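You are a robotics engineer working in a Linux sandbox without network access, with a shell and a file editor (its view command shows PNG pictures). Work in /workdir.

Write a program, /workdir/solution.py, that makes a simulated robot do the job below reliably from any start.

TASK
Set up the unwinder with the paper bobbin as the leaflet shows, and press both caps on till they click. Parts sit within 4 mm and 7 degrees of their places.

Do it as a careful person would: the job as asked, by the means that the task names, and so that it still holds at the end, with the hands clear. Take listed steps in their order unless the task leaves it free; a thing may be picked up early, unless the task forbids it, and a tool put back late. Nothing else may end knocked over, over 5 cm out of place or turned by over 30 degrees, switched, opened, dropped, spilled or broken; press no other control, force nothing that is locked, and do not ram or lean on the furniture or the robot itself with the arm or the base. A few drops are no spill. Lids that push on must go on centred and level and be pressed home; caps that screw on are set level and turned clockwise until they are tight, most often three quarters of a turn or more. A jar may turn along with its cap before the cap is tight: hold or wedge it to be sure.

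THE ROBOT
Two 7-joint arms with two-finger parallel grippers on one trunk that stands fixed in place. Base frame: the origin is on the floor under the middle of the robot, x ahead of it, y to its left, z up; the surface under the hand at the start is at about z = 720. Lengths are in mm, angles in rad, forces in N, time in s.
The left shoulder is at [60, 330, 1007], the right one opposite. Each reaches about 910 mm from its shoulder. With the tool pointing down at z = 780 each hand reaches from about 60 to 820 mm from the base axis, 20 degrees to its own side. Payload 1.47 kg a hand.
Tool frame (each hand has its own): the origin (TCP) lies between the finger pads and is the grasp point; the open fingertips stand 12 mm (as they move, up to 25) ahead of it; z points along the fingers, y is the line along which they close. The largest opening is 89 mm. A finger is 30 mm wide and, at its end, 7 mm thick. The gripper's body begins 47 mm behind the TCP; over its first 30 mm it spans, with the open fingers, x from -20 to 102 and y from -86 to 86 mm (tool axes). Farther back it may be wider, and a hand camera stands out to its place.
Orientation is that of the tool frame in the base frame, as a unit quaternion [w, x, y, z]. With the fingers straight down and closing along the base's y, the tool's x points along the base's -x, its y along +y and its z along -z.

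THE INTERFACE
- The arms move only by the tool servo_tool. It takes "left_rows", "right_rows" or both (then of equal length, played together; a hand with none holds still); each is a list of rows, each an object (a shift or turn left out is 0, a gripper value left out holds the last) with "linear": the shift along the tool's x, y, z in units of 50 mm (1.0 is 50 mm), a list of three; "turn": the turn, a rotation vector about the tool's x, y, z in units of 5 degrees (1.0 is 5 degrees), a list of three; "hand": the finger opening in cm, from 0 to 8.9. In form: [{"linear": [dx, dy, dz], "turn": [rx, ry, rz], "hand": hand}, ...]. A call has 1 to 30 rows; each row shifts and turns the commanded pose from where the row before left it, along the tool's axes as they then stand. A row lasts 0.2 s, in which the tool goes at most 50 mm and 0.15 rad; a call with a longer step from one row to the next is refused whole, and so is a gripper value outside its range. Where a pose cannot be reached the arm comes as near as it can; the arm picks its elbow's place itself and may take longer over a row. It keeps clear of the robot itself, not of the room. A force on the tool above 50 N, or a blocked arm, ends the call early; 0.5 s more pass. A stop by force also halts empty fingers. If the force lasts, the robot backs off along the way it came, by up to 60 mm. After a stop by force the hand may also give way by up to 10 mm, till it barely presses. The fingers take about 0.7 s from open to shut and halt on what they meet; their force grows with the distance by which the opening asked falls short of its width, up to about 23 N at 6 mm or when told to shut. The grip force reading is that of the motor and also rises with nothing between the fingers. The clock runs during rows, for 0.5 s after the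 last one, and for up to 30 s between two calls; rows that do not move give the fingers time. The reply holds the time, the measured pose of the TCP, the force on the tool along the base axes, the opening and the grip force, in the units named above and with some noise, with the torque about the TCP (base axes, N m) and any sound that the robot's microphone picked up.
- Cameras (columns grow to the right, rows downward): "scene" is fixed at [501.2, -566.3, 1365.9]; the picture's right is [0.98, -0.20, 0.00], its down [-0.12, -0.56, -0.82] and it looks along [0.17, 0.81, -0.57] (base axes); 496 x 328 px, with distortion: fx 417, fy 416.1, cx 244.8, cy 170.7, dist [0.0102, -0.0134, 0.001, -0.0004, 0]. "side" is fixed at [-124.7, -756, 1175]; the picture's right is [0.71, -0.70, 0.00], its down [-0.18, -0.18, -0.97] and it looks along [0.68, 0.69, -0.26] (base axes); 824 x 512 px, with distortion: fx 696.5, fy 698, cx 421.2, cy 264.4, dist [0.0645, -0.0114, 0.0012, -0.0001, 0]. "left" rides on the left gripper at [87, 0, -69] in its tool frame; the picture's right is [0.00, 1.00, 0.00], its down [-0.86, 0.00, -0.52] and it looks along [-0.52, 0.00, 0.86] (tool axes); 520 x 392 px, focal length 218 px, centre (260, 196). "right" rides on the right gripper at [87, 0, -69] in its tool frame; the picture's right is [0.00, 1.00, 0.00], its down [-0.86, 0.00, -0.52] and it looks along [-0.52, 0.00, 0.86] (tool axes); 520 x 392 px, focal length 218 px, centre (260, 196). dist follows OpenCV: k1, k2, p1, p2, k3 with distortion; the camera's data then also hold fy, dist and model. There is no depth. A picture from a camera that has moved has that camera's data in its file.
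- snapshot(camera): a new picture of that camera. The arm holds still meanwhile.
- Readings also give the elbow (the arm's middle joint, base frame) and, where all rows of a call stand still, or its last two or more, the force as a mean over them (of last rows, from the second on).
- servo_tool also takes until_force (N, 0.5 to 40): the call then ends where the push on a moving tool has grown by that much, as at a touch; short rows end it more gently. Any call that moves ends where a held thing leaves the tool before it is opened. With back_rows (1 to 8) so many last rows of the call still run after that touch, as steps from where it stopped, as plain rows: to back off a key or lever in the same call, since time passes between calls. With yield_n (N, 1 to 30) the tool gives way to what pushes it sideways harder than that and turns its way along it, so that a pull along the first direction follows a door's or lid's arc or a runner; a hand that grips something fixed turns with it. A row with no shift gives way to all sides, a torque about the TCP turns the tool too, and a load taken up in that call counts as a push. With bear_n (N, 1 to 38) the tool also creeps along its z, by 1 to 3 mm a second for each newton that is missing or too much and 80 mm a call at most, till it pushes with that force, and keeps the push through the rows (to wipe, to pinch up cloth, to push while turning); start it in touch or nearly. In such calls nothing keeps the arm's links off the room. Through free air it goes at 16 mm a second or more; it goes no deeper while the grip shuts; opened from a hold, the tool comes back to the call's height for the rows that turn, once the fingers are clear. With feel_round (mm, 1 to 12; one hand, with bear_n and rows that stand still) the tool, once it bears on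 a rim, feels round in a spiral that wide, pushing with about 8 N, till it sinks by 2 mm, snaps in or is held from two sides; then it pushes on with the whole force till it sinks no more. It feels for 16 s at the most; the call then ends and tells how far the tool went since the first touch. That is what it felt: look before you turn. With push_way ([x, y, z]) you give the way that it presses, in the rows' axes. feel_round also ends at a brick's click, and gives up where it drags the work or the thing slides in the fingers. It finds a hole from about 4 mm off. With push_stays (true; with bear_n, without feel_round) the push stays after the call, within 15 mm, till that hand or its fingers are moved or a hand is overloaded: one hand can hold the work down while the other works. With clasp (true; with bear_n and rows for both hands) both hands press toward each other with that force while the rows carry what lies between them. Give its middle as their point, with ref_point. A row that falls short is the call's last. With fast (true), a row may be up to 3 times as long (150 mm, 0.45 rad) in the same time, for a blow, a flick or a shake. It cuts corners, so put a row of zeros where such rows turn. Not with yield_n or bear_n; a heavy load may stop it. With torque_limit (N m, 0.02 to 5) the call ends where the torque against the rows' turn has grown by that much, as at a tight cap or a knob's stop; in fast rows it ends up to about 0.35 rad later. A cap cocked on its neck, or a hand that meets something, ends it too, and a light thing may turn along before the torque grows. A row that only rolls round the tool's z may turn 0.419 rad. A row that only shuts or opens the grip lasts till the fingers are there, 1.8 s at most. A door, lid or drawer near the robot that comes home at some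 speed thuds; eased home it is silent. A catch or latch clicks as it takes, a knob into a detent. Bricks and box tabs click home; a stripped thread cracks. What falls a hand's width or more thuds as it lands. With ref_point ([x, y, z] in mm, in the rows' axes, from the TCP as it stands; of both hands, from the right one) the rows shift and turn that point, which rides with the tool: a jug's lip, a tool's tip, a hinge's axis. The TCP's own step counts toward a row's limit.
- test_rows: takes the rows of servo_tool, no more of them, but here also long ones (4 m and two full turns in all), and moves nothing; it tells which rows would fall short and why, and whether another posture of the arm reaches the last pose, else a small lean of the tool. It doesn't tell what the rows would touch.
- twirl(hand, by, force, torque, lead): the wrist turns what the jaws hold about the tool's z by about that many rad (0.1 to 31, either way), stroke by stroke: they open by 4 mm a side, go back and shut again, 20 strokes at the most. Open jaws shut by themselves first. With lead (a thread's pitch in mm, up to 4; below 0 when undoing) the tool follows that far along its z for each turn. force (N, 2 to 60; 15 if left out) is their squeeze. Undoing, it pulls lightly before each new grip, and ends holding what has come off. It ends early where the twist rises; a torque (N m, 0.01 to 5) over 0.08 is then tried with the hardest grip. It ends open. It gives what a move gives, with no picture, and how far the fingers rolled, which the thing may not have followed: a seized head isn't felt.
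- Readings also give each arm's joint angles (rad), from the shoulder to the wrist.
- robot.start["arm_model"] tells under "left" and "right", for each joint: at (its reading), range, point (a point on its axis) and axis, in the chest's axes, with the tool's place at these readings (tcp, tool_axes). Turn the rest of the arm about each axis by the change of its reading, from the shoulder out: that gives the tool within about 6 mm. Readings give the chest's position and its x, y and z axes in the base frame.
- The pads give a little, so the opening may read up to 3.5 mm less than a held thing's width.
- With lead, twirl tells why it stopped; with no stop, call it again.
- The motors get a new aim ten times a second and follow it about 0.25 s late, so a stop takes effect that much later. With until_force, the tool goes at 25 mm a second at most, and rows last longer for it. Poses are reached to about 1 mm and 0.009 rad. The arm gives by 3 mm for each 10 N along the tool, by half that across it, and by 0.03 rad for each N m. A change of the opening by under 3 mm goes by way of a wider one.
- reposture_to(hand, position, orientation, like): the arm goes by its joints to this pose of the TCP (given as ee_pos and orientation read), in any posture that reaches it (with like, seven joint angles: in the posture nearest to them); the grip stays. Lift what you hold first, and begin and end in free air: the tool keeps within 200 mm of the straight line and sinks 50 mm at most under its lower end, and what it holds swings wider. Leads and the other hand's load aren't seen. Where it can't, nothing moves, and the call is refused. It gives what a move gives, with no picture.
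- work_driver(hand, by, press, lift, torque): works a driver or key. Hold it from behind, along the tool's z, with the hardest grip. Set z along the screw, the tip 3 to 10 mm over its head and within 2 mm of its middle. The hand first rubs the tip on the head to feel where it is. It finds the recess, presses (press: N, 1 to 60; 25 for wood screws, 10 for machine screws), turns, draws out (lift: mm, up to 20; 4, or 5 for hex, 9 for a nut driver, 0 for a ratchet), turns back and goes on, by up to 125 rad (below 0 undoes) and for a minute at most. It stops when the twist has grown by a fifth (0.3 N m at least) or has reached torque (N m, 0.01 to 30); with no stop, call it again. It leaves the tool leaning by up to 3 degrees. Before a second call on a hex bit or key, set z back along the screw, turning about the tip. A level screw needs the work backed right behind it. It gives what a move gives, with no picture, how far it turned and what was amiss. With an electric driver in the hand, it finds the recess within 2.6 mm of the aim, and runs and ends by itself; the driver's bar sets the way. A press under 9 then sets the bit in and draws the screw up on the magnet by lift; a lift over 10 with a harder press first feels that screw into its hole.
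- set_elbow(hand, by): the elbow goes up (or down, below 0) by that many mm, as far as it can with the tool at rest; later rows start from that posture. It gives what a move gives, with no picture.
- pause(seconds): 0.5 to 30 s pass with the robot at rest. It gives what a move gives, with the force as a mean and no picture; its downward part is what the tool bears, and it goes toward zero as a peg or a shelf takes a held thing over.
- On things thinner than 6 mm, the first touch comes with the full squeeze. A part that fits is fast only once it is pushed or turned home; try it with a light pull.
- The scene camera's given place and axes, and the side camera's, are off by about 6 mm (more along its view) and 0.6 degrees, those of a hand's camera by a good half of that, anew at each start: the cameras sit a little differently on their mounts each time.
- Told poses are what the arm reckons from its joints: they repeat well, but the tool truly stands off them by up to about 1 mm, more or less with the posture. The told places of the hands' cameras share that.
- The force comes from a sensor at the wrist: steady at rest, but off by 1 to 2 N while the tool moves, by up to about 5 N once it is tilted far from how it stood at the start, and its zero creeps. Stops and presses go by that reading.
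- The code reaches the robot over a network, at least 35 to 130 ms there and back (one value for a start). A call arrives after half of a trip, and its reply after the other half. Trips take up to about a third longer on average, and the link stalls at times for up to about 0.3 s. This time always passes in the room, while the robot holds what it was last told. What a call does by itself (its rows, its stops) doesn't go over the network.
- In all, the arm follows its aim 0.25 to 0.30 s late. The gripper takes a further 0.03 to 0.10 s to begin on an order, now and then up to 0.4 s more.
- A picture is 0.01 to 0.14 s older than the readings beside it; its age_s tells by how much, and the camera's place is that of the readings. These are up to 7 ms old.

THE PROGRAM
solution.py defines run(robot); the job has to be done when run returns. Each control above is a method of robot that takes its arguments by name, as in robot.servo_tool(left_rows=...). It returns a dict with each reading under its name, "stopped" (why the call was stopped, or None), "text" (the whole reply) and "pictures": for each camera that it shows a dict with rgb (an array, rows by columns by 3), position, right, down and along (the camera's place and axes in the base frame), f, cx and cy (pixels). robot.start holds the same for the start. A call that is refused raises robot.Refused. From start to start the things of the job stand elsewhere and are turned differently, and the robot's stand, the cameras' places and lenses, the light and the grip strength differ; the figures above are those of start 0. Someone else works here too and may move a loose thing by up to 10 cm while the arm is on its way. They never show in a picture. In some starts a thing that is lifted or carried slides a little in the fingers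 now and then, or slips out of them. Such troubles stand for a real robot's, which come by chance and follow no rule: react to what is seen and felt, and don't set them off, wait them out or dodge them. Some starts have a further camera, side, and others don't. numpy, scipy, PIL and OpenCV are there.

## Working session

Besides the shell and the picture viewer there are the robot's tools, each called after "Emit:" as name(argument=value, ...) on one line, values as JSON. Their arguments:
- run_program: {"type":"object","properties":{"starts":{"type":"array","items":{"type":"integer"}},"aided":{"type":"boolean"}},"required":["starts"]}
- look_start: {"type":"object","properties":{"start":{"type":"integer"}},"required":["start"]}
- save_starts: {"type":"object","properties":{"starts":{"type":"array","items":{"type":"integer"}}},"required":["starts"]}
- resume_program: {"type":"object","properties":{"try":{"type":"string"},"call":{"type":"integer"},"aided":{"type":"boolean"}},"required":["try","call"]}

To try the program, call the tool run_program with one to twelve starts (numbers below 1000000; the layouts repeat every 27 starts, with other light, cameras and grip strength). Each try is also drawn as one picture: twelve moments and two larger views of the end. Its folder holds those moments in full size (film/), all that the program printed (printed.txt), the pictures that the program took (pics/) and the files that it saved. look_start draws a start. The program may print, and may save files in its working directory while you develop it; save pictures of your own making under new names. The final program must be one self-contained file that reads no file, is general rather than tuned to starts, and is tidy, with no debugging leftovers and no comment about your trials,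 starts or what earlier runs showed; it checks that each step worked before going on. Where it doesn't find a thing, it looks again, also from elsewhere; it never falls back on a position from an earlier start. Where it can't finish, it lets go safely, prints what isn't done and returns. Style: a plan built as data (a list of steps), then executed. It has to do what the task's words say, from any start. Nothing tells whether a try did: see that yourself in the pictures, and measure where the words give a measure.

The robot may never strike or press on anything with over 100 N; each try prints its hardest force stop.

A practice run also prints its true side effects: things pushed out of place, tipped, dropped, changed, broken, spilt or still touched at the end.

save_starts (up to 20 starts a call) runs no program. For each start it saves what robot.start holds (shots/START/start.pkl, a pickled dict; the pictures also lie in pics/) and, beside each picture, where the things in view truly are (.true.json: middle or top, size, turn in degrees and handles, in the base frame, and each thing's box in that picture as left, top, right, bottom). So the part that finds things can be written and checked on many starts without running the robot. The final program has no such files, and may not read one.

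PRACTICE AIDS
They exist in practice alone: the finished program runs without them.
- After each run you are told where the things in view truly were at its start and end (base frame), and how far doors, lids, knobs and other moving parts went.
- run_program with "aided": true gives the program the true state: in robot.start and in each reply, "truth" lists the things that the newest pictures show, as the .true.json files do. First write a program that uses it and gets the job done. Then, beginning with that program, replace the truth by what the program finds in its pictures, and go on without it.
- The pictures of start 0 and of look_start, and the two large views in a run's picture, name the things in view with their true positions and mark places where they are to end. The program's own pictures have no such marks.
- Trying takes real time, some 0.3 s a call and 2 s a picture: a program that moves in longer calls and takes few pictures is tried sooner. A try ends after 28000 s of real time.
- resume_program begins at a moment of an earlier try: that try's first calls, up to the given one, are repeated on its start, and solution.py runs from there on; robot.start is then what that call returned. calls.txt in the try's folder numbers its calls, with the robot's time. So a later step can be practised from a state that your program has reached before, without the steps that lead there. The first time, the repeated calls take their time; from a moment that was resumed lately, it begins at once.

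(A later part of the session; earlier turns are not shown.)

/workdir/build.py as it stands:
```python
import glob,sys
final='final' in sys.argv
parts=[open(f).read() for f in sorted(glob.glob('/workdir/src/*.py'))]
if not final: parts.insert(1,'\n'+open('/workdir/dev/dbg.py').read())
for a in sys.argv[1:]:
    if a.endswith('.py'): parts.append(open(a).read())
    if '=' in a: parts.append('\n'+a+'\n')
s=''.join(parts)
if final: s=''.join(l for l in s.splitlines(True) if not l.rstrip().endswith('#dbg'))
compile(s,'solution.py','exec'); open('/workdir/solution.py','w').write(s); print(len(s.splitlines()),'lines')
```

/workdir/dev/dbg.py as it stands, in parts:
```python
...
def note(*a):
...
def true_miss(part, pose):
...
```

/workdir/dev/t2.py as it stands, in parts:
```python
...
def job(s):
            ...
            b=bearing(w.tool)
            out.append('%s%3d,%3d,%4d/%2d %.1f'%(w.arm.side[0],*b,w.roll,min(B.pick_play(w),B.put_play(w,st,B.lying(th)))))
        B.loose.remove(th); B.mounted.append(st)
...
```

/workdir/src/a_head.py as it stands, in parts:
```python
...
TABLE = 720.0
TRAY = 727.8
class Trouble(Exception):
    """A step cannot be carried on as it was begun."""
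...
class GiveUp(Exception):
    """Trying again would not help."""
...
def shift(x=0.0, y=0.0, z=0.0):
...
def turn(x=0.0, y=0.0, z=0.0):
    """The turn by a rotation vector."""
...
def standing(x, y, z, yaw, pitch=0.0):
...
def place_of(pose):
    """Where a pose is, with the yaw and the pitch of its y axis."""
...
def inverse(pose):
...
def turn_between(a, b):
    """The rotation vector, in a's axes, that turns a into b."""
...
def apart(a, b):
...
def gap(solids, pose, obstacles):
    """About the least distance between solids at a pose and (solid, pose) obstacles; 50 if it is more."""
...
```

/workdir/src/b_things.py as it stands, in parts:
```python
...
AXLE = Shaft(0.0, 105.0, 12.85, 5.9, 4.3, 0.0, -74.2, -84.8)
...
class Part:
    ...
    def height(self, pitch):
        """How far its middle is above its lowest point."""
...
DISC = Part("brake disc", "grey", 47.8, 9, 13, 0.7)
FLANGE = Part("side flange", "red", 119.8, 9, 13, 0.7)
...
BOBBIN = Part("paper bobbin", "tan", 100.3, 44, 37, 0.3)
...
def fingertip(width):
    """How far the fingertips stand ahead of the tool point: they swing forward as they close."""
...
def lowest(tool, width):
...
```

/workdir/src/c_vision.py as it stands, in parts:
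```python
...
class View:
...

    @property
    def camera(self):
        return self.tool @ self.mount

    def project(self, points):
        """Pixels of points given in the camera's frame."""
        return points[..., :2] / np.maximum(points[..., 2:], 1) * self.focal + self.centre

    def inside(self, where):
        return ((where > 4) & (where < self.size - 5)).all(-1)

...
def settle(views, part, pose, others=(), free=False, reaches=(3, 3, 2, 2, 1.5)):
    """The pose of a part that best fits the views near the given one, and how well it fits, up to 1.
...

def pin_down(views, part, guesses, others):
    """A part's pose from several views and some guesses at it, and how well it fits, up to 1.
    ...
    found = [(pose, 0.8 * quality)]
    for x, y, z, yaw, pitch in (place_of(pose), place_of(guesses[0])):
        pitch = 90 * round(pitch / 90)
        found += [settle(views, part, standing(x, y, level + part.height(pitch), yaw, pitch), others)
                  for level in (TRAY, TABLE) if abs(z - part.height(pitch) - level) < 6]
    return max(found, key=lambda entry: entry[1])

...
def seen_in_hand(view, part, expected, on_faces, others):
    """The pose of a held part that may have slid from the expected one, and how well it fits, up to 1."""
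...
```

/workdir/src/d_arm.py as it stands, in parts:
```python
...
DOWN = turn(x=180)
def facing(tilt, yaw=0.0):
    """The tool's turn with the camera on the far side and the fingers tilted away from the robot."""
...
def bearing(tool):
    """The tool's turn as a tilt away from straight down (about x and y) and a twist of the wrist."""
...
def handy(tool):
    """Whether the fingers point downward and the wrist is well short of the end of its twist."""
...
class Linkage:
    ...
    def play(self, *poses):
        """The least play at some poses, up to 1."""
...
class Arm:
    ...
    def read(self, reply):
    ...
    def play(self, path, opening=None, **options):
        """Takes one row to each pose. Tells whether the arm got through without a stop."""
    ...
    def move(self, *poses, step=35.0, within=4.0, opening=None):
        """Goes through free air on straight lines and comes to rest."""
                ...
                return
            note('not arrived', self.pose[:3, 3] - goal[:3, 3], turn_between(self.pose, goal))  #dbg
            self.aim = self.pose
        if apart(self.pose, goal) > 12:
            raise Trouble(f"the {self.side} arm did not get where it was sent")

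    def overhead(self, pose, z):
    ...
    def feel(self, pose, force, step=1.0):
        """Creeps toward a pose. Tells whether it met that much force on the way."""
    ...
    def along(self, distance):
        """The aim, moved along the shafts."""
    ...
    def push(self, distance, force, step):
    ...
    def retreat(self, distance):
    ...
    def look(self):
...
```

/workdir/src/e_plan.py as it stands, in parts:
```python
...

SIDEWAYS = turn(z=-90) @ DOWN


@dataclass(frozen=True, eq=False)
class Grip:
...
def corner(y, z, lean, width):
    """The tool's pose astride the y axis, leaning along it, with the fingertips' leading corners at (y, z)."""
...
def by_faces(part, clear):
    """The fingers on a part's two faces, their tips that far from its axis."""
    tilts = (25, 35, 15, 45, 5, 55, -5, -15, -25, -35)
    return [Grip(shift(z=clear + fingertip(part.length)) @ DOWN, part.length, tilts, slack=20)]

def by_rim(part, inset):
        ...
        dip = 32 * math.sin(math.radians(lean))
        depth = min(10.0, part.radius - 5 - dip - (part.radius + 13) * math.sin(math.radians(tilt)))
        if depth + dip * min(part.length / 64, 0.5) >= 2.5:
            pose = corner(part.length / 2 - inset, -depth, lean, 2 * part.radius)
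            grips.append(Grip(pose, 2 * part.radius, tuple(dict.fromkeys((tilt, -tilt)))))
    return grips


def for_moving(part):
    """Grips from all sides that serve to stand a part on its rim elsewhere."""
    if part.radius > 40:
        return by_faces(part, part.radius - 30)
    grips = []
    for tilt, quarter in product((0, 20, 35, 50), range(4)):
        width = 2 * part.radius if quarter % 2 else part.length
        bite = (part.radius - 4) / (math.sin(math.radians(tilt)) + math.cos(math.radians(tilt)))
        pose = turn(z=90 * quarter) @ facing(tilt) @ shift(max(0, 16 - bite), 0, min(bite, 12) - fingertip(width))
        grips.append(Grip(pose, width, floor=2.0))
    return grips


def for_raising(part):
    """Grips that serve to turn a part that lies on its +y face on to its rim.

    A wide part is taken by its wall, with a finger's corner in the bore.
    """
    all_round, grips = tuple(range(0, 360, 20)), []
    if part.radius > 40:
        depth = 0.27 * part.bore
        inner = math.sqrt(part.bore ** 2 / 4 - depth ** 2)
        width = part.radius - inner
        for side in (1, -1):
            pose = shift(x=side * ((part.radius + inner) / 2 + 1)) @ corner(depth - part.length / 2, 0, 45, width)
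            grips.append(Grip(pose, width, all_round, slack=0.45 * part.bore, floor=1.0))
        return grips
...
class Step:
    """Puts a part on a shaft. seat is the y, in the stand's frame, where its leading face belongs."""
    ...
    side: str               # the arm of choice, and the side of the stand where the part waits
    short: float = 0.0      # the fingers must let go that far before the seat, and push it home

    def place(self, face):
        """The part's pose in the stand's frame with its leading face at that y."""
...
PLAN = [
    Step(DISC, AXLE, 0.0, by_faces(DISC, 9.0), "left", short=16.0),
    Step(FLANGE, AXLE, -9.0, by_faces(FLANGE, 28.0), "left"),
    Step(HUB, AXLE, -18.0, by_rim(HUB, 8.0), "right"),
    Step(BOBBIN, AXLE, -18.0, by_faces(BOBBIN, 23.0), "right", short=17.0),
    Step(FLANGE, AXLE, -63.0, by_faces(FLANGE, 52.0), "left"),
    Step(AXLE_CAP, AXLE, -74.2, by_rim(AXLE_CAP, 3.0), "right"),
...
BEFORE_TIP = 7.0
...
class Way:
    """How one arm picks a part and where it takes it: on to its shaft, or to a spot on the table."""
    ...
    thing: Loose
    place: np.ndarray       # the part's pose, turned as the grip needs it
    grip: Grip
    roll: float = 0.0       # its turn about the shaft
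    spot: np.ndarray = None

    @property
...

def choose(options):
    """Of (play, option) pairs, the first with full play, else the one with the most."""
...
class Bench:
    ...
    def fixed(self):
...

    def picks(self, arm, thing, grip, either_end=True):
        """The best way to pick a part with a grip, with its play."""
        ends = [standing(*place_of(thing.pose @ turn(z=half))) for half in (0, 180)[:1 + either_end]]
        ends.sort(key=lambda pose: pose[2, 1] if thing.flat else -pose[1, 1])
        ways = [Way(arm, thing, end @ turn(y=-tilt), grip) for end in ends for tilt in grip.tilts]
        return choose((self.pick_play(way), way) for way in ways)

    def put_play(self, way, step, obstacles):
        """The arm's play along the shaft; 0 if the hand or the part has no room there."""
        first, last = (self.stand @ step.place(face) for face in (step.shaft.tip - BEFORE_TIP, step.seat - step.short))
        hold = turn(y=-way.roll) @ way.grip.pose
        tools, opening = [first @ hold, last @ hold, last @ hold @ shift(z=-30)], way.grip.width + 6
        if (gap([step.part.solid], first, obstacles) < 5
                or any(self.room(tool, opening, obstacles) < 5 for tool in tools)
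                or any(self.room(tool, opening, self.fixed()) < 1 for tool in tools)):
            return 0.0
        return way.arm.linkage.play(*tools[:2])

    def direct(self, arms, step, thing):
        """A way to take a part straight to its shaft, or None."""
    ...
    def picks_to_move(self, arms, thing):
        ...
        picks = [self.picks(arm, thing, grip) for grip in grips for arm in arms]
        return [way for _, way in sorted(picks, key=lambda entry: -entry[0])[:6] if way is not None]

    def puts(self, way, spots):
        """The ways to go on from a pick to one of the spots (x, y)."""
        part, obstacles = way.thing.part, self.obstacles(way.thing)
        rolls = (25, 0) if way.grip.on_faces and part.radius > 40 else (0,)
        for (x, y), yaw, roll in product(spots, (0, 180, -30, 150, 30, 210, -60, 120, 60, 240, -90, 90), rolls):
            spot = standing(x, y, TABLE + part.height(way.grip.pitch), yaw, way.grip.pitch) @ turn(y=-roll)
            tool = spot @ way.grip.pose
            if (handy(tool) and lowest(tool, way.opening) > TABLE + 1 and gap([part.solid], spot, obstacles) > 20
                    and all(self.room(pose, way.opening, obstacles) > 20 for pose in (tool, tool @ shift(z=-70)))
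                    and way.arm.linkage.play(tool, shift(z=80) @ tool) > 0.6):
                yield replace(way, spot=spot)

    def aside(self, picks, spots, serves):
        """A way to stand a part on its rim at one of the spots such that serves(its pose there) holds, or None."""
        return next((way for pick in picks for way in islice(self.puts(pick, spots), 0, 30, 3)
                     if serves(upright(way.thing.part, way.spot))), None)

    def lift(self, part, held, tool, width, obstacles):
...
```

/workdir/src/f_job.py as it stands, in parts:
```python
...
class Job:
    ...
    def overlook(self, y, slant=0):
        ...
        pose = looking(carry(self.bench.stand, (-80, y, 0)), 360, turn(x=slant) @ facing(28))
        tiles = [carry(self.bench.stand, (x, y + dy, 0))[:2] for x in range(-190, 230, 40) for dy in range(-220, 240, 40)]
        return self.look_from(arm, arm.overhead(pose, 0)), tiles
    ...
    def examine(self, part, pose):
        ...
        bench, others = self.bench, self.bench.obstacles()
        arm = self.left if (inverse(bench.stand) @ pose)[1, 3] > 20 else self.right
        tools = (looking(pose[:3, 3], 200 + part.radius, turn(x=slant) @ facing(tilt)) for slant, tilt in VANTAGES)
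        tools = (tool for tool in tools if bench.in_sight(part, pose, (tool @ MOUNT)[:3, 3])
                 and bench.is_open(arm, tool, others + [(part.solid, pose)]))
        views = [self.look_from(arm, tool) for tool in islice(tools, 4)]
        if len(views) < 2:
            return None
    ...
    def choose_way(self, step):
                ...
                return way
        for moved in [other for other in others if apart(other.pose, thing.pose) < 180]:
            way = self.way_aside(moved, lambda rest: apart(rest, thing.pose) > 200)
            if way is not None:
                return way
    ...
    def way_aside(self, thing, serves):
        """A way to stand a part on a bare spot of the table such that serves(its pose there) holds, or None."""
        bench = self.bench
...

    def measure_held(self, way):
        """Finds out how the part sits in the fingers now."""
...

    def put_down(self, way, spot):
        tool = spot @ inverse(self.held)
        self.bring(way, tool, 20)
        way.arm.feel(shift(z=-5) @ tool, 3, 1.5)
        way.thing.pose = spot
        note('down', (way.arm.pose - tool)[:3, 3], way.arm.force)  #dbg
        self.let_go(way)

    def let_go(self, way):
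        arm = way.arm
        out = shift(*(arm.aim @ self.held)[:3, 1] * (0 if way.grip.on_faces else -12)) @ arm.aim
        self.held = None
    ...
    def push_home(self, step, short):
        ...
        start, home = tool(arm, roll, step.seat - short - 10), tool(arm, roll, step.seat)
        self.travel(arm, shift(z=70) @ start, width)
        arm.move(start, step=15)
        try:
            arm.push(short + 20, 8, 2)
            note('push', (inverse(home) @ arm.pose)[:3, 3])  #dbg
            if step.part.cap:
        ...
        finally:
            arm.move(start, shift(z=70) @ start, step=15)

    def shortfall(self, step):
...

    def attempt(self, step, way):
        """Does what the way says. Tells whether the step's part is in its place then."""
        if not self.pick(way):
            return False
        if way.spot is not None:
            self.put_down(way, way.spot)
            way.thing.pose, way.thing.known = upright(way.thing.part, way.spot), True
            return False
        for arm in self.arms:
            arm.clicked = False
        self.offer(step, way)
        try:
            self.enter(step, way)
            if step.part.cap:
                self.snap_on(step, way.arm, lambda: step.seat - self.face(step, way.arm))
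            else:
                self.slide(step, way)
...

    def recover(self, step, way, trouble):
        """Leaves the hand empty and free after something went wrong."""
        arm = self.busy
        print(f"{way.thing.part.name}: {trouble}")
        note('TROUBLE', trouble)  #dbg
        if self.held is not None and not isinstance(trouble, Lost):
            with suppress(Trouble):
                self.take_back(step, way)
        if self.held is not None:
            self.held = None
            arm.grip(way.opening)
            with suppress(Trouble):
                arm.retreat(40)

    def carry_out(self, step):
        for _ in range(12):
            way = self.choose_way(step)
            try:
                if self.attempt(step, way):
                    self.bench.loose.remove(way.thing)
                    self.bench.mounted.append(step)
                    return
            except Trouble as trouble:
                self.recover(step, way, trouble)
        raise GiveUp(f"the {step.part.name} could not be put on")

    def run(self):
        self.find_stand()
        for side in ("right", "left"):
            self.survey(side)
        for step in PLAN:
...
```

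```bash
cd /workdir; python3 dev/drops.py 013 2>&1 | sed 's/array//g' | cut -c1-120
```

```text
axle cap t1 11/13 [   0. -100.  106.] 0.0 (([  9., -87.,   9.]), 0)
axle cap 10 4/9 [ -31. -156.   89.] 4.13 (([ -65., -174.,   23.]), 90)
axle cap 12 6/11 [ -14. -174.   93.] 0.36 (([-52., -37.,  15.]), 90)
axle cap 18 12/13 [  -0. -101.  105.] 0.14 (([ -75., -240.,   14.]), 90)
axle cap t4 1/9 [  44. -217.   73.] 0.36 (([  51., -243.,   23.]), 90)
axle cap t6 11/12 [   1. -100.  106.] 0.15 (([ -37., -105.,    9.]), 180)
axle cap t9 12/13 [   0. -100.  105.] 0.0 (([  6., -36.,  13.]), 163)
brake disc t1 13/19 [  0. -46. 173.] 95.96 (([183.,  17.,   4.]), 0)
brake disc 10 13/20 [-16. -24. 173.] 96.11 (([-2858., -1574.,  -696.]), 90)
brake disc 12 9/22 [ -7. 117. 173.] 96.35 (([  1., 119.,  24.]), 90)
brake disc 15 12/22 [-33.  49. 173.] 96.45 (([-30., 103.,   4.]), 0)
brake disc t4 13/19 [-12. -48. 173.] 96.48 (([-375.,  455., -716.]), 0)
brake disc t6 10/18 [-16.  -1. 173.] 96.58 (([-3709.,   381.,  -696.]), 90)
brake disc t9 17/18 [  0. -96. 105.] 95.89 (([-14., -70.,   4.]), 0)
guide roller t1 10/20 [-77.   2. 136.] 72.2 (([-171.,  242.,   12.]), 90)
guide roller 10 4/21 [-119.  184.  125.] 60.14 (([-124.,  180.,   21.]), 95)
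guide roller 12 4/23 [-62. 242. 137.] 72.44 (([-56., 254.,  21.]), 92)
guide roller 15 14/22 [-104.  -24.  125.] 60.13 (([-595.,   65., -708.]), 90)
guide roller t4 17/19 [ -92. -121.   83.] 60.17 (([-340., -138., -689.]), 0)
guide roller t6 15/18 [ -93. -120.  104.] 60.19 (([ -49., -151.,   12.]), 90)
guide roller t9 7/17 [-95.  28. 136.] 72.51 (([-349.,  320., -708.]), 90)
paper bobbin t1 6/10 [  16. -156.  105.] 0.48 (([ -96., -168.,   50.]), 90)
paper bobbin 10 5/6 [   0. -113.  105.] 0.22 (([ 151., -113.,   49.]), 90)
paper bobbin 12 6/8 [   0. -114.  106.] 0.14 (([ 21., -90.,  52.]), 52)
paper bobbin 15 4/9 [   4. -184.  105.] 0.29 (([  48., -190.,   50.]), 90)
paper bobbin 18 1/10 [  31. -268.  103.] 0.0 (([  91., -228.,   33.]), 13)
paper bobbin t4 0/7 [ 109. -147.  103.] 0.25 (([ 109., -155.,   57.]), 90)
paper bobbin t6 4/9 [  22. -178.  105.] 0.0 (([  33., -186.,   50.]), 90)
paper bobbin t9 0/10 [  36. -292.  103.] 0.28 (([  71., -221.,   32.]), 12)
pin cap t1 1/14 [ -70. -350.   63.] 0.37 (([ 172., -608., -712.]), 180)
pin cap 10 0/7 [-133. -208.   63.] 0.15 (([-133., -207.,   18.]), 90)
pin cap 12 10/11 [-92. -98.  62.] 0.0 (([ -64., -134.,   11.]), 90)
pin cap 15 4/14 [ -94. -298.   63.] 0.67 (([ -44., -155.,   11.]), 90)
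pin cap 18 12/14 [-93. -98.  63.] 0.25 (([ -68., -136.,    8.]), 180)
pin cap t4 4/9 [ -58. -162.   63.] 0.32 (([-44., -37.,  11.]), 90)
pin cap t6 4/12 [ -92. -241.   63.] 0.48 (([ -77., -260.,   19.]), 90)
pin cap t9 3/13 [-103. -289.   63.] 0.63 (([-101., -308.,   19.]), 90)
side flange t1 14/21 [  8. -73. 209.] 96.53 (([ 132., -155.,    4.]), 180)
side flange 10 18/20 [  0. -96. 126.] 96.33 (([  5., -88.,  59.]), 91)
side flange 12 15/21 [  0. -96. 209.] 96.22 (([  -3., -180.,   15.]), 169)
side flange 15 13/23 [  4.  -3. 209.] 96.48 (([112., -53.,   4.]), 0)
side flange 18 0/18 [ 20. 114. 136.] 96.34 (([ 18., 114.,  67.]), 90)
side flange t4 8/20 [ 12.  42. 209.] 96.22 (([10., 44., 67.]), 95)
side flange t6 15/19 [ -0. -96. 167.] 96.51 (([ -2., -87.,  59.]), 92)
side flange t9 1/20 [ 55. 179. 161.] 96.21 (([ 52., 178.,  68.]), 90)
wooden hub t1 5/10 [ -25. -181.   92.] 0.06 (([-63., -69.,  18.]), 90)
wooden hub 10 6/7 [   0. -114.  105.] 0.12 (([ 85., -99.,  18.]), 90)
wooden hub 12 3/8 [ -43. -173.   88.] 0.0 (([-575., -674., -702.]), 90)
wooden hub 15 11/12 [   1. -115.  106.] 0.0 (([-6.,  1., 26.]), 90)
wooden hub 18 10/11 [  -0. -115.  105.] 0.08 (([ 112., -108.,   18.]), 90)
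wooden hub t4 4/8 [  -5. -132.   93.] 0.02 (([ 6., -4., 26.]), 90)
wooden hub t6 8/9 [   1. -113.  106.] 0.46 (([  40., -122.,   18.]), 90)
wooden hub t9 6/10 [ -24. -156.   96.] 0.0 (([  61., -148.,   18.]), 90)
```

View /workdir/start0/pics/000_side.png

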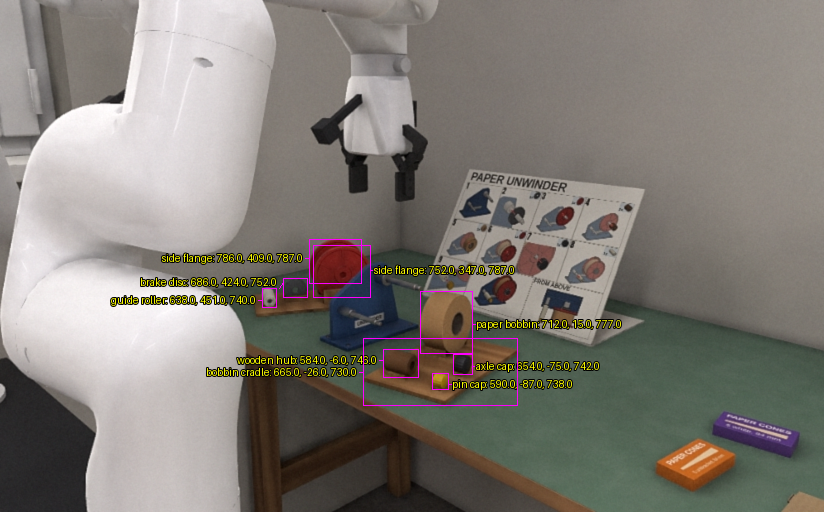

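```bash
cd /workdir; cat > /tmp/ed.py <<'EOF'
import re
def sub(f, a, b, n=1):
    p='/workdir/src/'+f; s=open(p).read()
    assert s.count(a)>=1, (f, a)
    assert n==0 or s.count(a)==n, (f, s.count(a), a)
    open(p,'w').write(s.replace(a,b))
def redef(f, name, text):
    """replace a whole def/class (at any indent) by text"""
    p='/workdir/src/'+f; L=open(p).read().split('\n')
    idx=[i for i,l in enumerate(L) if re.match(r'\s*(def|class) %s\b'%name,l)]
    assert len(idx)==1,(name,idx)
    i=idx[0]; ind=len(L[i])-len(L[i].lstrip()); j=i+1
    while j<len(L) and (not L[j].strip() or len(L[j])-len(L[j].lstrip())>ind): j+=1
    while not L[j-1].strip(): j-=1
    new=text.strip('\n').split('\n') if text.strip() else []
    if not new:
        while j<len(L) and not L[j].strip(): j+=1
    open(p,'w').write('\n'.join(L[:i]+new+L[j:]))
EOF
cp /tmp/ed.py dev/ed.py
cat > /tmp/e1.py <<'EOF'
exec(open('/workdir/dev/ed.py').read())
E='e_plan.py'; J='f_job.py'; A='d_arm.py'
sub(E,'''SIDEWAYS = turn(z=-90) @ DOWN
''','''SIDEWAYS = turn(z=-90) @ DOWN
ALL_ROUND = tuple(range(0, 360, 20))
''')
sub(E,'''    @property
    def on_faces(self):
        return abs(self.pose[1, 1]) > 0.9
''','''    @property
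    def on_faces(self):
        return abs(self.pose[1, 1]) > 0.9

    @property
    def for_flat(self):
        """Whether it is meant for a part that lies on its +y face."""
        return self.tilts is ALL_ROUND
''')
sub(E,'depth = min(10.0, part.radius','depth = min(13.0, part.radius')
sub(E,'''            grips.append(Grip(pose, 2 * part.radius, tuple(dict.fromkeys((tilt, -tilt)))))
    return grips
''','''            grips.append(Grip(pose, 2 * part.radius, tuple(dict.fromkeys((tilt, -tilt)))))
    return grips + from_flat(part, inset)


def from_flat(part, inset, leans=(45, 55, 35), pitch=0):
    """The fingers across the diameter of a part that lies on its face, their corners that far above the table."""
    return [Grip(corner(part.length / 2 - inset, 0, lean, 2 * part.radius), 2 * part.radius, ALL_ROUND, floor=0.5, pitch=pitch)
            for lean in leans]


def by_wall(part, lean, side, pitch):
    """One finger on the rim of a wide part that lies on its face, and the other with its corner in the bore."""
    half = 0.27 * part.bore
    inner, slope = math.sqrt(part.bore ** 2 / 4 - half ** 2), math.radians(2 * lean)
    width = part.radius - inner
    pose = corner(half * math.sin(slope) - part.length / 2, half * math.cos(slope), lean, width)
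    return Grip(shift(x=side * (inner + width / 2 + 1)) @ pose, width, ALL_ROUND, 0.45 * part.bore, 1.0, pitch)
''')
redef(E,'for_moving','''
def for_moving(part):
    """Grips from all sides that serve to move a part that stands on its rim."""
    if part.radius > 40:
        return by_faces(part, part.radius - 30)
    grips = []
    for tilt, quarter in product((0, 20, 35, 50), range(4)):
        width = 2 * part.radius if quarter % 2 else part.length
        bite = (part.radius - 4) / (math.sin(math.radians(tilt)) + math.cos(math.radians(tilt)))
        pose = turn(z=90 * quarter) @ facing(tilt) @ shift(max(0, 16 - bite), 0, min(bite, 12) - fingertip(width))
        grips.append(Grip(pose, width, floor=2.0))
    return grips
''')
redef(E,'for_raising','''
def for_raising(part):
    """Grips that serve to turn a part that lies on its face on to its rim, and others that only move it."""
    if part.radius > 40:
        return [by_wall(part, lean, side, pitch) for lean, pitch in ((45, 0), (35, 0), (60, -90)) for side in (1, -1)]
    grips = []
    for lean, pitch in ((55, 20), (45, 15)) if part.length > part.radius else ():
        back, down = 32 * math.cos(math.radians(lean)), 32 * math.sin(math.radians(lean))
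        z = down - part.radius + (2.5 - (1 + back) * math.sin(math.radians(pitch))) / math.cos(math.radians(pitch))
        pose = corner(part.length / 2 - 1, z, lean, 2 * part.radius)
        grips.append(Grip(pose, 2 * part.radius, ALL_ROUND, floor=-1.0, pitch=-pitch))
    return grips + from_flat(part, 2.0, (75, 60, 45, 30), -90)
''')
sub(E,'''    short: float = 0.0      # the fingers must let go that far before the seat, and push it home
''','''    short: float = 0.0      # fingers on its faces must stop that far before the seat
    regrip: Grip = None     # they go on from there with this grip; without one they push it home
''')
sub(E,'Step(DISC, AXLE, 0.0, by_faces(DISC, 9.0), "left", short=16.0),','Step(DISC, AXLE, 0.0, [by_faces(DISC, 9.0), *from_flat(DISC, 1.5)], "left", 16.0, by_faces(DISC, 15.5)),')
sub(E,'by_faces(FLANGE, 28.0), "left")','[by_faces(FLANGE, 28.0)], "left")')
sub(E,'by_faces(BOBBIN, 23.0), "right", short=17.0)','[by_faces(BOBBIN, 23.0)], "right", 17.0)')
sub(E,'by_faces(FLANGE, 52.0), "left")','[by_faces(FLANGE, 39.0)], "left", 7.0, by_faces(FLANGE, 52.0))')
sub(E,'return [Grip(shift(z=clear + fingertip(part.length)) @ DOWN, part.length, tilts, slack=20)]','return Grip(shift(z=clear + fingertip(part.length)) @ DOWN, part.length, tilts, slack=20)')
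sub(E,'return by_faces(part, part.radius - 30)','return [by_faces(part, part.radius - 30)]')
sub(E,'''    spot: np.ndarray = None
''','''    spot: np.ndarray = None     # the part's pose where it is let go on the table, turned as the grip needs it
    rest: np.ndarray = None     # and the thing's pose once it has come to rest there
''')
sub(E,'''    place: np.ndarray       # the part's pose, turned as the grip needs it
    grip: Grip
    roll: float = 0.0       # its turn about the shaft
''','''    place: np.ndarray           # the part's pose, turned as the grip needs it
    grip: Grip
    roll: float = 0.0           # its turn about the shaft
''')
redef(E,'upright','''
def resting(part, pose, level):
    """The nearest pose in which a part rests on its rim or on a face."""
    x, y, _, yaw, pitch = place_of(pose)
    pitch = 90 * round(pitch / 90)
    return standing(x, y, level + part.height(pitch), yaw, pitch)
''')
redef(E,'picks','''
    def picks(self, arm, thing, grip, either_end=True):
        """The best way to pick a part with a grip, with its play."""
        ends = [standing(*place_of(thing.pose @ turn(z=half))) for half in (0, 180)[:1 + either_end]]
        ends.sort(key=lambda pose: -pose[1, 1])
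        ways = [Way(arm, thing, end @ turn(y=-tilt), grip) for end in ends for tilt in grip.tilts
                if (end[2, 1] < -0.7 if grip.for_flat else not thing.flat)]
        ways.sort(key=lambda way: abs(bearing(way.tool)[2]) if grip.for_flat else 0)
        return choose((self.pick_play(way), way) for way in ways)
''')
redef(E,'put_play','''
    def put_play(self, way, step, obstacles):
        """The arm's play along the shaft; 0 if the hand or the part has no room there."""
        grip, short = (step.regrip, 0) if step.regrip and way.grip.on_faces else (way.grip, step.short * way.grip.on_faces)
        first, last = (self.stand @ step.place(face) @ turn(y=-way.roll) for face in (step.shaft.tip - BEFORE_TIP, step.seat - short))
        tools, opening = [first @ way.grip.pose, last @ grip.pose, last @ grip.pose @ shift(z=-30)], grip.width + 6
        if (gap([step.part.solid], first, obstacles) < 5 or lowest(tools[0], opening) < TABLE + 25
                or any(self.room(tool, opening, obstacles) < 5 for tool in tools)
                or any(self.room(tool, opening, self.fixed()) < 1 for tool in tools)):
            return 0.0
        return way.arm.linkage.play(*tools[:2])
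''')
redef(E,'puts','''
    def puts(self, way, spots):
        """The ways to go on from a pick to one of the spots (x, y)."""
        part, obstacles, pitch = way.thing.part, self.obstacles(way.thing), way.grip.pitch
        rolls = (25, 0) if way.grip.on_faces and part.radius > 40 else (0,)
        back = turn(z=180 if way.place[:3, 1] @ way.thing.pose[:3, 1] < 0 else 0)
        for (x, y), yaw, roll in product(spots, (0, 180, -30, 150, 30, 210, -60, 120, 60, 240, -90, 90), rolls):
            spot = standing(x, y, TABLE + part.height(pitch), yaw, pitch) @ turn(y=-roll)
            tool = spot @ way.grip.pose
            if (handy(tool) and lowest(tool, way.opening) > TABLE + 1 and gap([part.solid], spot, obstacles) > 20
                    and all(self.room(pose, way.opening, obstacles) > 20 for pose in (tool, tool @ shift(z=-70)))
                    and way.arm.linkage.play(tool, shift(z=80) @ tool) > 0.6):
                yield replace(way, spot=spot, rest=resting(part, spot @ back, TABLE))
''')
redef(E,'aside','''
    def aside(self, picks, spots, serves):
        """A way to put a part down at one of the spots such that serves(its pose there) holds, or None."""
        return next((way for pick in picks for way in islice(self.puts(pick, spots), 0, 30, 3) if serves(way.rest)), None)
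''')
sub(E,'[:6] if way is not None]','[:8] if way is not None]')

# arm
sub(A,'''            note('not arrived', self.pose[:3, 3] - goal[:3, 3], turn_between(self.pose, goal))  #dbg
            self.aim = self.pose
''','''            note('not arrived', self.pose[:3, 3] - goal[:3, 3], turn_between(self.pose, goal))  #dbg
            self.aim = self.pose
            if np.linalg.norm(self.force) > 10:
                raise Trouble(f"the {self.side} hand met something")
''')

# job
sub(J,'for x in range(-190, 230, 40) for dy','for x in range(-175, 245, 40) for dy')
sub(J,'''        arm = self.left if (inverse(bench.stand) @ pose)[1, 3] > 20 else self.right
''','''        arm = self.left if pose[1, 3] > 0 else self.right
''')
sub(J,'''        views = [self.look_from(arm, tool) for tool in islice(tools, 4)]
''','''        views = []
        for tool in islice(tools, 4):
            with suppress(Trouble):
                views.append(self.look_from(arm, tool))
''')
sub(J,'''        for moved in [other for other in others if apart(other.pose, thing.pose) < 180]:
            way = self.way_aside(moved, lambda rest: apart(rest, thing.pose) > 200)
''','''        for moved in [thing] + [other for other in others if apart(other.pose, thing.pose) < 180]:
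            way = self.way_aside(moved, lambda rest: min(apart(rest, thing.pose), apart(rest, bench.stand)) > 180)
''')
sub(J,'A way to stand a part on a bare spot','A way to put a part down on a bare spot')
redef(J,'measure_held','''
    def measure_held(self, way, least=2.2):
        """Finds out how the part sits in the fingers now. A smaller change than the least is not believed."""
        arm, part = way.arm, way.thing.part
        self.check_grip(way)
        expected = arm.pose @ self.held
        seen, quality = seen_in_hand(arm.look(), part, expected, way.grip.on_faces, self.bench.fixed())
        mouth = shift(y=part.length / 2)
        note('in hand', (inverse(expected) @ seen)[:3, 3], turn_between(expected, seen), quality, 'true', true_miss(part, expected))  #dbg
        if quality > FAIR and apart(seen @ mouth, expected @ mouth) > least:
            self.held = inverse(arm.pose) @ seen
''')
redef(J,'put_down','''
    def put_down(self, way, spot):
        self.bring(way, spot @ inverse(self.held), 25)
        self.measure_held(way, 0)
        tool = spot @ inverse(self.held)
        if not way.arm.feel(shift(z=10) @ tool, 5, 3):
            way.arm.feel(shift(z=-5) @ tool, 3, 1.5)
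        way.thing.pose = spot
        note('down', (way.arm.pose - tool)[:3, 3], way.arm.force)  #dbg
        self.let_go(way)
''')
redef(J,'slide','''
    def slide(self, step, arm, short):
        """Slides the held part up to its seat, or to that far before it."""
        goal = step.seat - short
        for force in (6, 9, 12, 15):
            arm.push(goal - self.face(step, arm) + (0 if short else 6), force, 2.5)
            note('slide', step.part.name, force, self.face(step, arm) - goal, arm.force)  #dbg
            if self.face(step, arm) > goal - 2:
                return
        raise Trouble("it sticks on the shaft")

    def regrip(self, step, way):
        """Takes a part on its shaft nearer to its rim, where the fingers pass what it is to lie against."""
        arm, face = way.arm, self.face(step, way.arm)
        arm.grip(way.grip.width + 3.2)
        self.held = inverse(step.regrip.pose)
        arm.move(self.on_shaft(step, way, face), step=3)
        arm.grip(0)
        self.check_grip(way)

    def seat(self, step, way):
        """Takes the part along its shaft as far as the fingers can go."""
        arm = way.arm
        if step.part.cap:
            self.snap_on(step, arm, lambda: step.seat - self.face(step, arm))
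        else:
            self.slide(step, arm, step.short * way.grip.on_faces)
        if step.regrip and way.grip.on_faces:
            self.regrip(step, way)
            self.slide(step, arm, 0)
''')
sub(J,'''        self.travel(arm, shift(z=70) @ start, width)
        arm.move(start, step=15)
        try:
            arm.push(short + 20, 8, 2)
''','''        away = shift(*(arm.stand @ turn(y=-roll))[:3, 2] * 50) @ start
        self.travel(arm, away, width)
        try:
            if arm.feel(start, 6, 5):
                raise Trouble("the fingers met something before it")
            arm.push(short + 20, 8, 2)
''')
sub(J,'''            arm.move(start, shift(z=70) @ start, step=15)
''','''            arm.move(arm.along(min(0, (start - arm.aim)[:3, 3] @ arm.stand[:3, 1])), away, step=15)
''')
redef(J,'attempt','''
    def attempt(self, step, way):
        """Does what the way says."""
        if not self.pick(way):
            return
        if way.spot is not None:
            self.put_down(way, way.spot)
            way.thing.pose, way.thing.known = way.rest, True
            return
        for arm in self.arms:
            arm.clicked = False
        self.offer(step, way)
        self.enter(step, way)
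        self.seat(step, way)
        self.let_go(way)
''')
redef(J,'recover','''
    def recover(self, step, way, trouble):
        """Leaves the hand empty and free after something went wrong."""
        print(f"{step.part.name}: {trouble}")
        note('TROUBLE', trouble)  #dbg
        if self.held is not None and not isinstance(trouble, Lost):
            with suppress(Trouble):
                self.take_back(step, way)
        with suppress(Trouble):
            if self.held is not None:
                self.held = None
                self.busy.grip(way.grip.width + min(6, way.grip.slack))
            self.busy.retreat(40)
''')
redef(J,'carry_out','''
    def carry_out(self, step):
        bench, way = self.bench, None
        for _ in range(16):
            astray = [thing for thing in bench.loose if thing.part is step.part and not thing.known]
            try:
                if astray and self.is_home(step):
                    bench.loose.remove(astray[-1])
                    bench.mounted.append(step)
                    return
                way = self.choose_way(step)
                self.attempt(step, way)
            except Trouble as trouble:
                self.recover(step, way, trouble)
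        raise GiveUp(f"the {step.part.name} could not be put on")
''')
sub('c_vision.py','''    for x, y, z, yaw, pitch in (place_of(pose), place_of(guesses[0])):
        pitch = 90 * round(pitch / 90)
        found += [settle(views, part, standing(x, y, level + part.height(pitch), yaw, pitch), others)
                  for level in (TRAY, TABLE) if abs(z - part.height(pitch) - level) < 6]
''','''    found += [settle(views, part, resting(part, rough, level), others) for rough in (pose, guesses[0])
              for level in (TRAY, TABLE) if apart(resting(part, rough, level), rough) < 6]
''')
s=open('/workdir/src/e_plan.py').read()
i=s.index('def resting'); j=s.index('def choose')
rest=s[i:j]; open('/workdir/src/e_plan.py','w').write(s[:i]+s[j:])
sub('c_vision.py','def pin_down',rest+'def pin_down')
EOF
python3 /tmp/e1.py && python3 build.py && python3 dev/t2.py 0 4 14 24 25 && python3 dev/t6.py
```

```text
1672 lines
 0 155 l-12,-21, -29/25 1.0|l-12,-21, -29/25 1.0|NONE             |r  5,-24,  11/25 1.0|l-12,-21, -29/25 1.0|r  0,  0, -77/25 1.0|l  0,  0,-119/25 1.0|r  0,  0, -78/25 1.0 2.9
 4 205 l  0,-14,   0/25 1.0|l  0,-25,   0/25 1.0|r  1, -7, -78/45 1.0|r  7,-34,  11/35 1.0|l  0,-25,   0/25 1.0|r  3,-14, -77/35 1.0|l  0,  0, -90/35 1.0|r  4,  1, -77/25 1.0 2.9
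14 255 l  0,-25,   0/25 1.0|l  0,-25,   0/25 1.0|r  9,  0, -87/45 1.0|r  1,-24,   2/45 1.0|l  0,-25,   0/25 1.0|r  0,  0, -86/45 1.0|l  0,  0, -90/35 1.0|r  0,  0, -86/25 1.0 2.1
24  55 l  3,-14,  13/25 1.0|l  5,-24,  13/25 1.0|NONE             |r  8,-23,  19/25 1.0|l  5,-24,  13/25 1.0|r  0,  0, -70/25 1.0|l  0,  0, -77/25 1.0|r  0,  0, -71/25 1.0 4.1
25 205 l-12,-21, -31/25 1.0|l-12,-21, -31/25 1.0|r 14, -4,-108/25 1.0|r-13,-42, -18/35 1.0|l-12,-21, -31/25 1.0|r  9, -2,-107/25 1.0|l  0,  0,-121/35 1.0|r  0,  0,-108/25 1.0 2.2
brake disc (183, 17) 90 0 direct 0 ('left', array([-30., -46., -33.]), 35) 1.4s
brake disc (-30, 103) 90 0 direct 0 ('left', array([-10., -44., -13.]), 55) 0.1s
brake disc (-14, -70) 90 0 direct 0 ('right', array([ -8., -34., -13.]), 25) 0.7s
side flange (132, -155) 90 0 aside 7 ('right', array([ 20., -40.,  27.]), (array([  50., -170.,   60.,  -30.,    0.]), array([  39.,  -22., -120.]))) 4.4s
side flange (112, -53) 90 0 aside 0 None 3.8s
side flange (-3, -180) 79 6 aside 8 ('left', array([  4., -44.,  20.]), (array([ -70., -170.,   60., -150.,    0.]), array([-39., -23., 120.]))) 1.3s
side flange (5, -90) 0 0 direct 0 ('left', array([ -0., -45.,  -0.]), 25) 0.1s
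paper bobbin (21, -100) 38 -153 aside 0 None 0.1s
paper bobbin (90, -229) 77 0 aside 8 ('left', array([-18., -45.,  -5.]), (array([  10., -410.,   50., -150.,    0.]), array([-39., -23., 120.]))) 3.2s
paper bobbin (-96, -168) 0 48 direct 0 ('right', array([ 19., -17.,  48.]), 25) 0.1s
paper bobbin (33, -186) 0 -84 direct 0 ('left', array([-35.,  -4., -84.]), 25) 0.9s
wooden hub (-63, -69) 0 -31 aside 0 None 0.4s
wooden hub (0, -50) 0 80 aside 2 ('right', array([49., -9., 80.]), (array([  10., -130.,   18.,   30.,    0.]), array([ 25., -43.,  30.]))) 1.5s
wooden hub (61, -148) 0 -48 direct 0 ('right', array([  17.,  -19., -138.]), 25) 1.5s
wooden hub (61, -148) 90 0 direct 0 ('right', array([  5., -45.,   7.]), 25) 0.1s
axle cap (9, -97) 90 0 aside 2 None 4.1s
axle cap (-37, -115) -90 0 direct 0 ('right', array([ 34., -29.,  50.]), 25) 0.1s
axle cap (-52, -137) 0 160 aside 8 ('left', array([ -0.,   0., -20.]), (array([ -70., -170.,   15.,   -0.,    0.]), array([-0.,  0., -0.]))) 1.3s
axle cap (-52, -137) 0 90 direct 0 ('right', array([ 8., -0., -0.]), 25) 0.2s
pin cap (-68, -136) 90 0 aside 8 ('left', array([  4., -35.,   7.]), (array([-110.,  130.,   13.,  150.,  -20.]), array([-30.,  17.,  60.]))) 2.7s
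pin cap (-44, -155) 0 -130 aside 8 ('left', array([   0.,    0., -130.]), (array([ -70., -170.,   10.,  -30.,    0.]), array([ -0.,   0., -30.]))) 1.8s
guide roller (-171, 242) 0 -62 direct 0 ('left', array([-0., -0., 28.]), 25) 0.1s
guide roller (-49, -151) 0 -25 direct 0 ('left', array([   0.,    0., -115.]), 25) 0.1s
```

```bash
cd /workdir; sed -i 's/- part.length \/ 2, half \* math.cos(slope), lean, width)/- part.length \/ 2, -half * math.cos(slope), lean, width)/' src/e_plan.py; grep -n "half \* math.cos" src/e_plan.py; python3 build.py
```

```text
63:    pose = corner(half * math.sin(slope) - part.length / 2, -half * math.cos(slope), lean, width)
1672 lines
```

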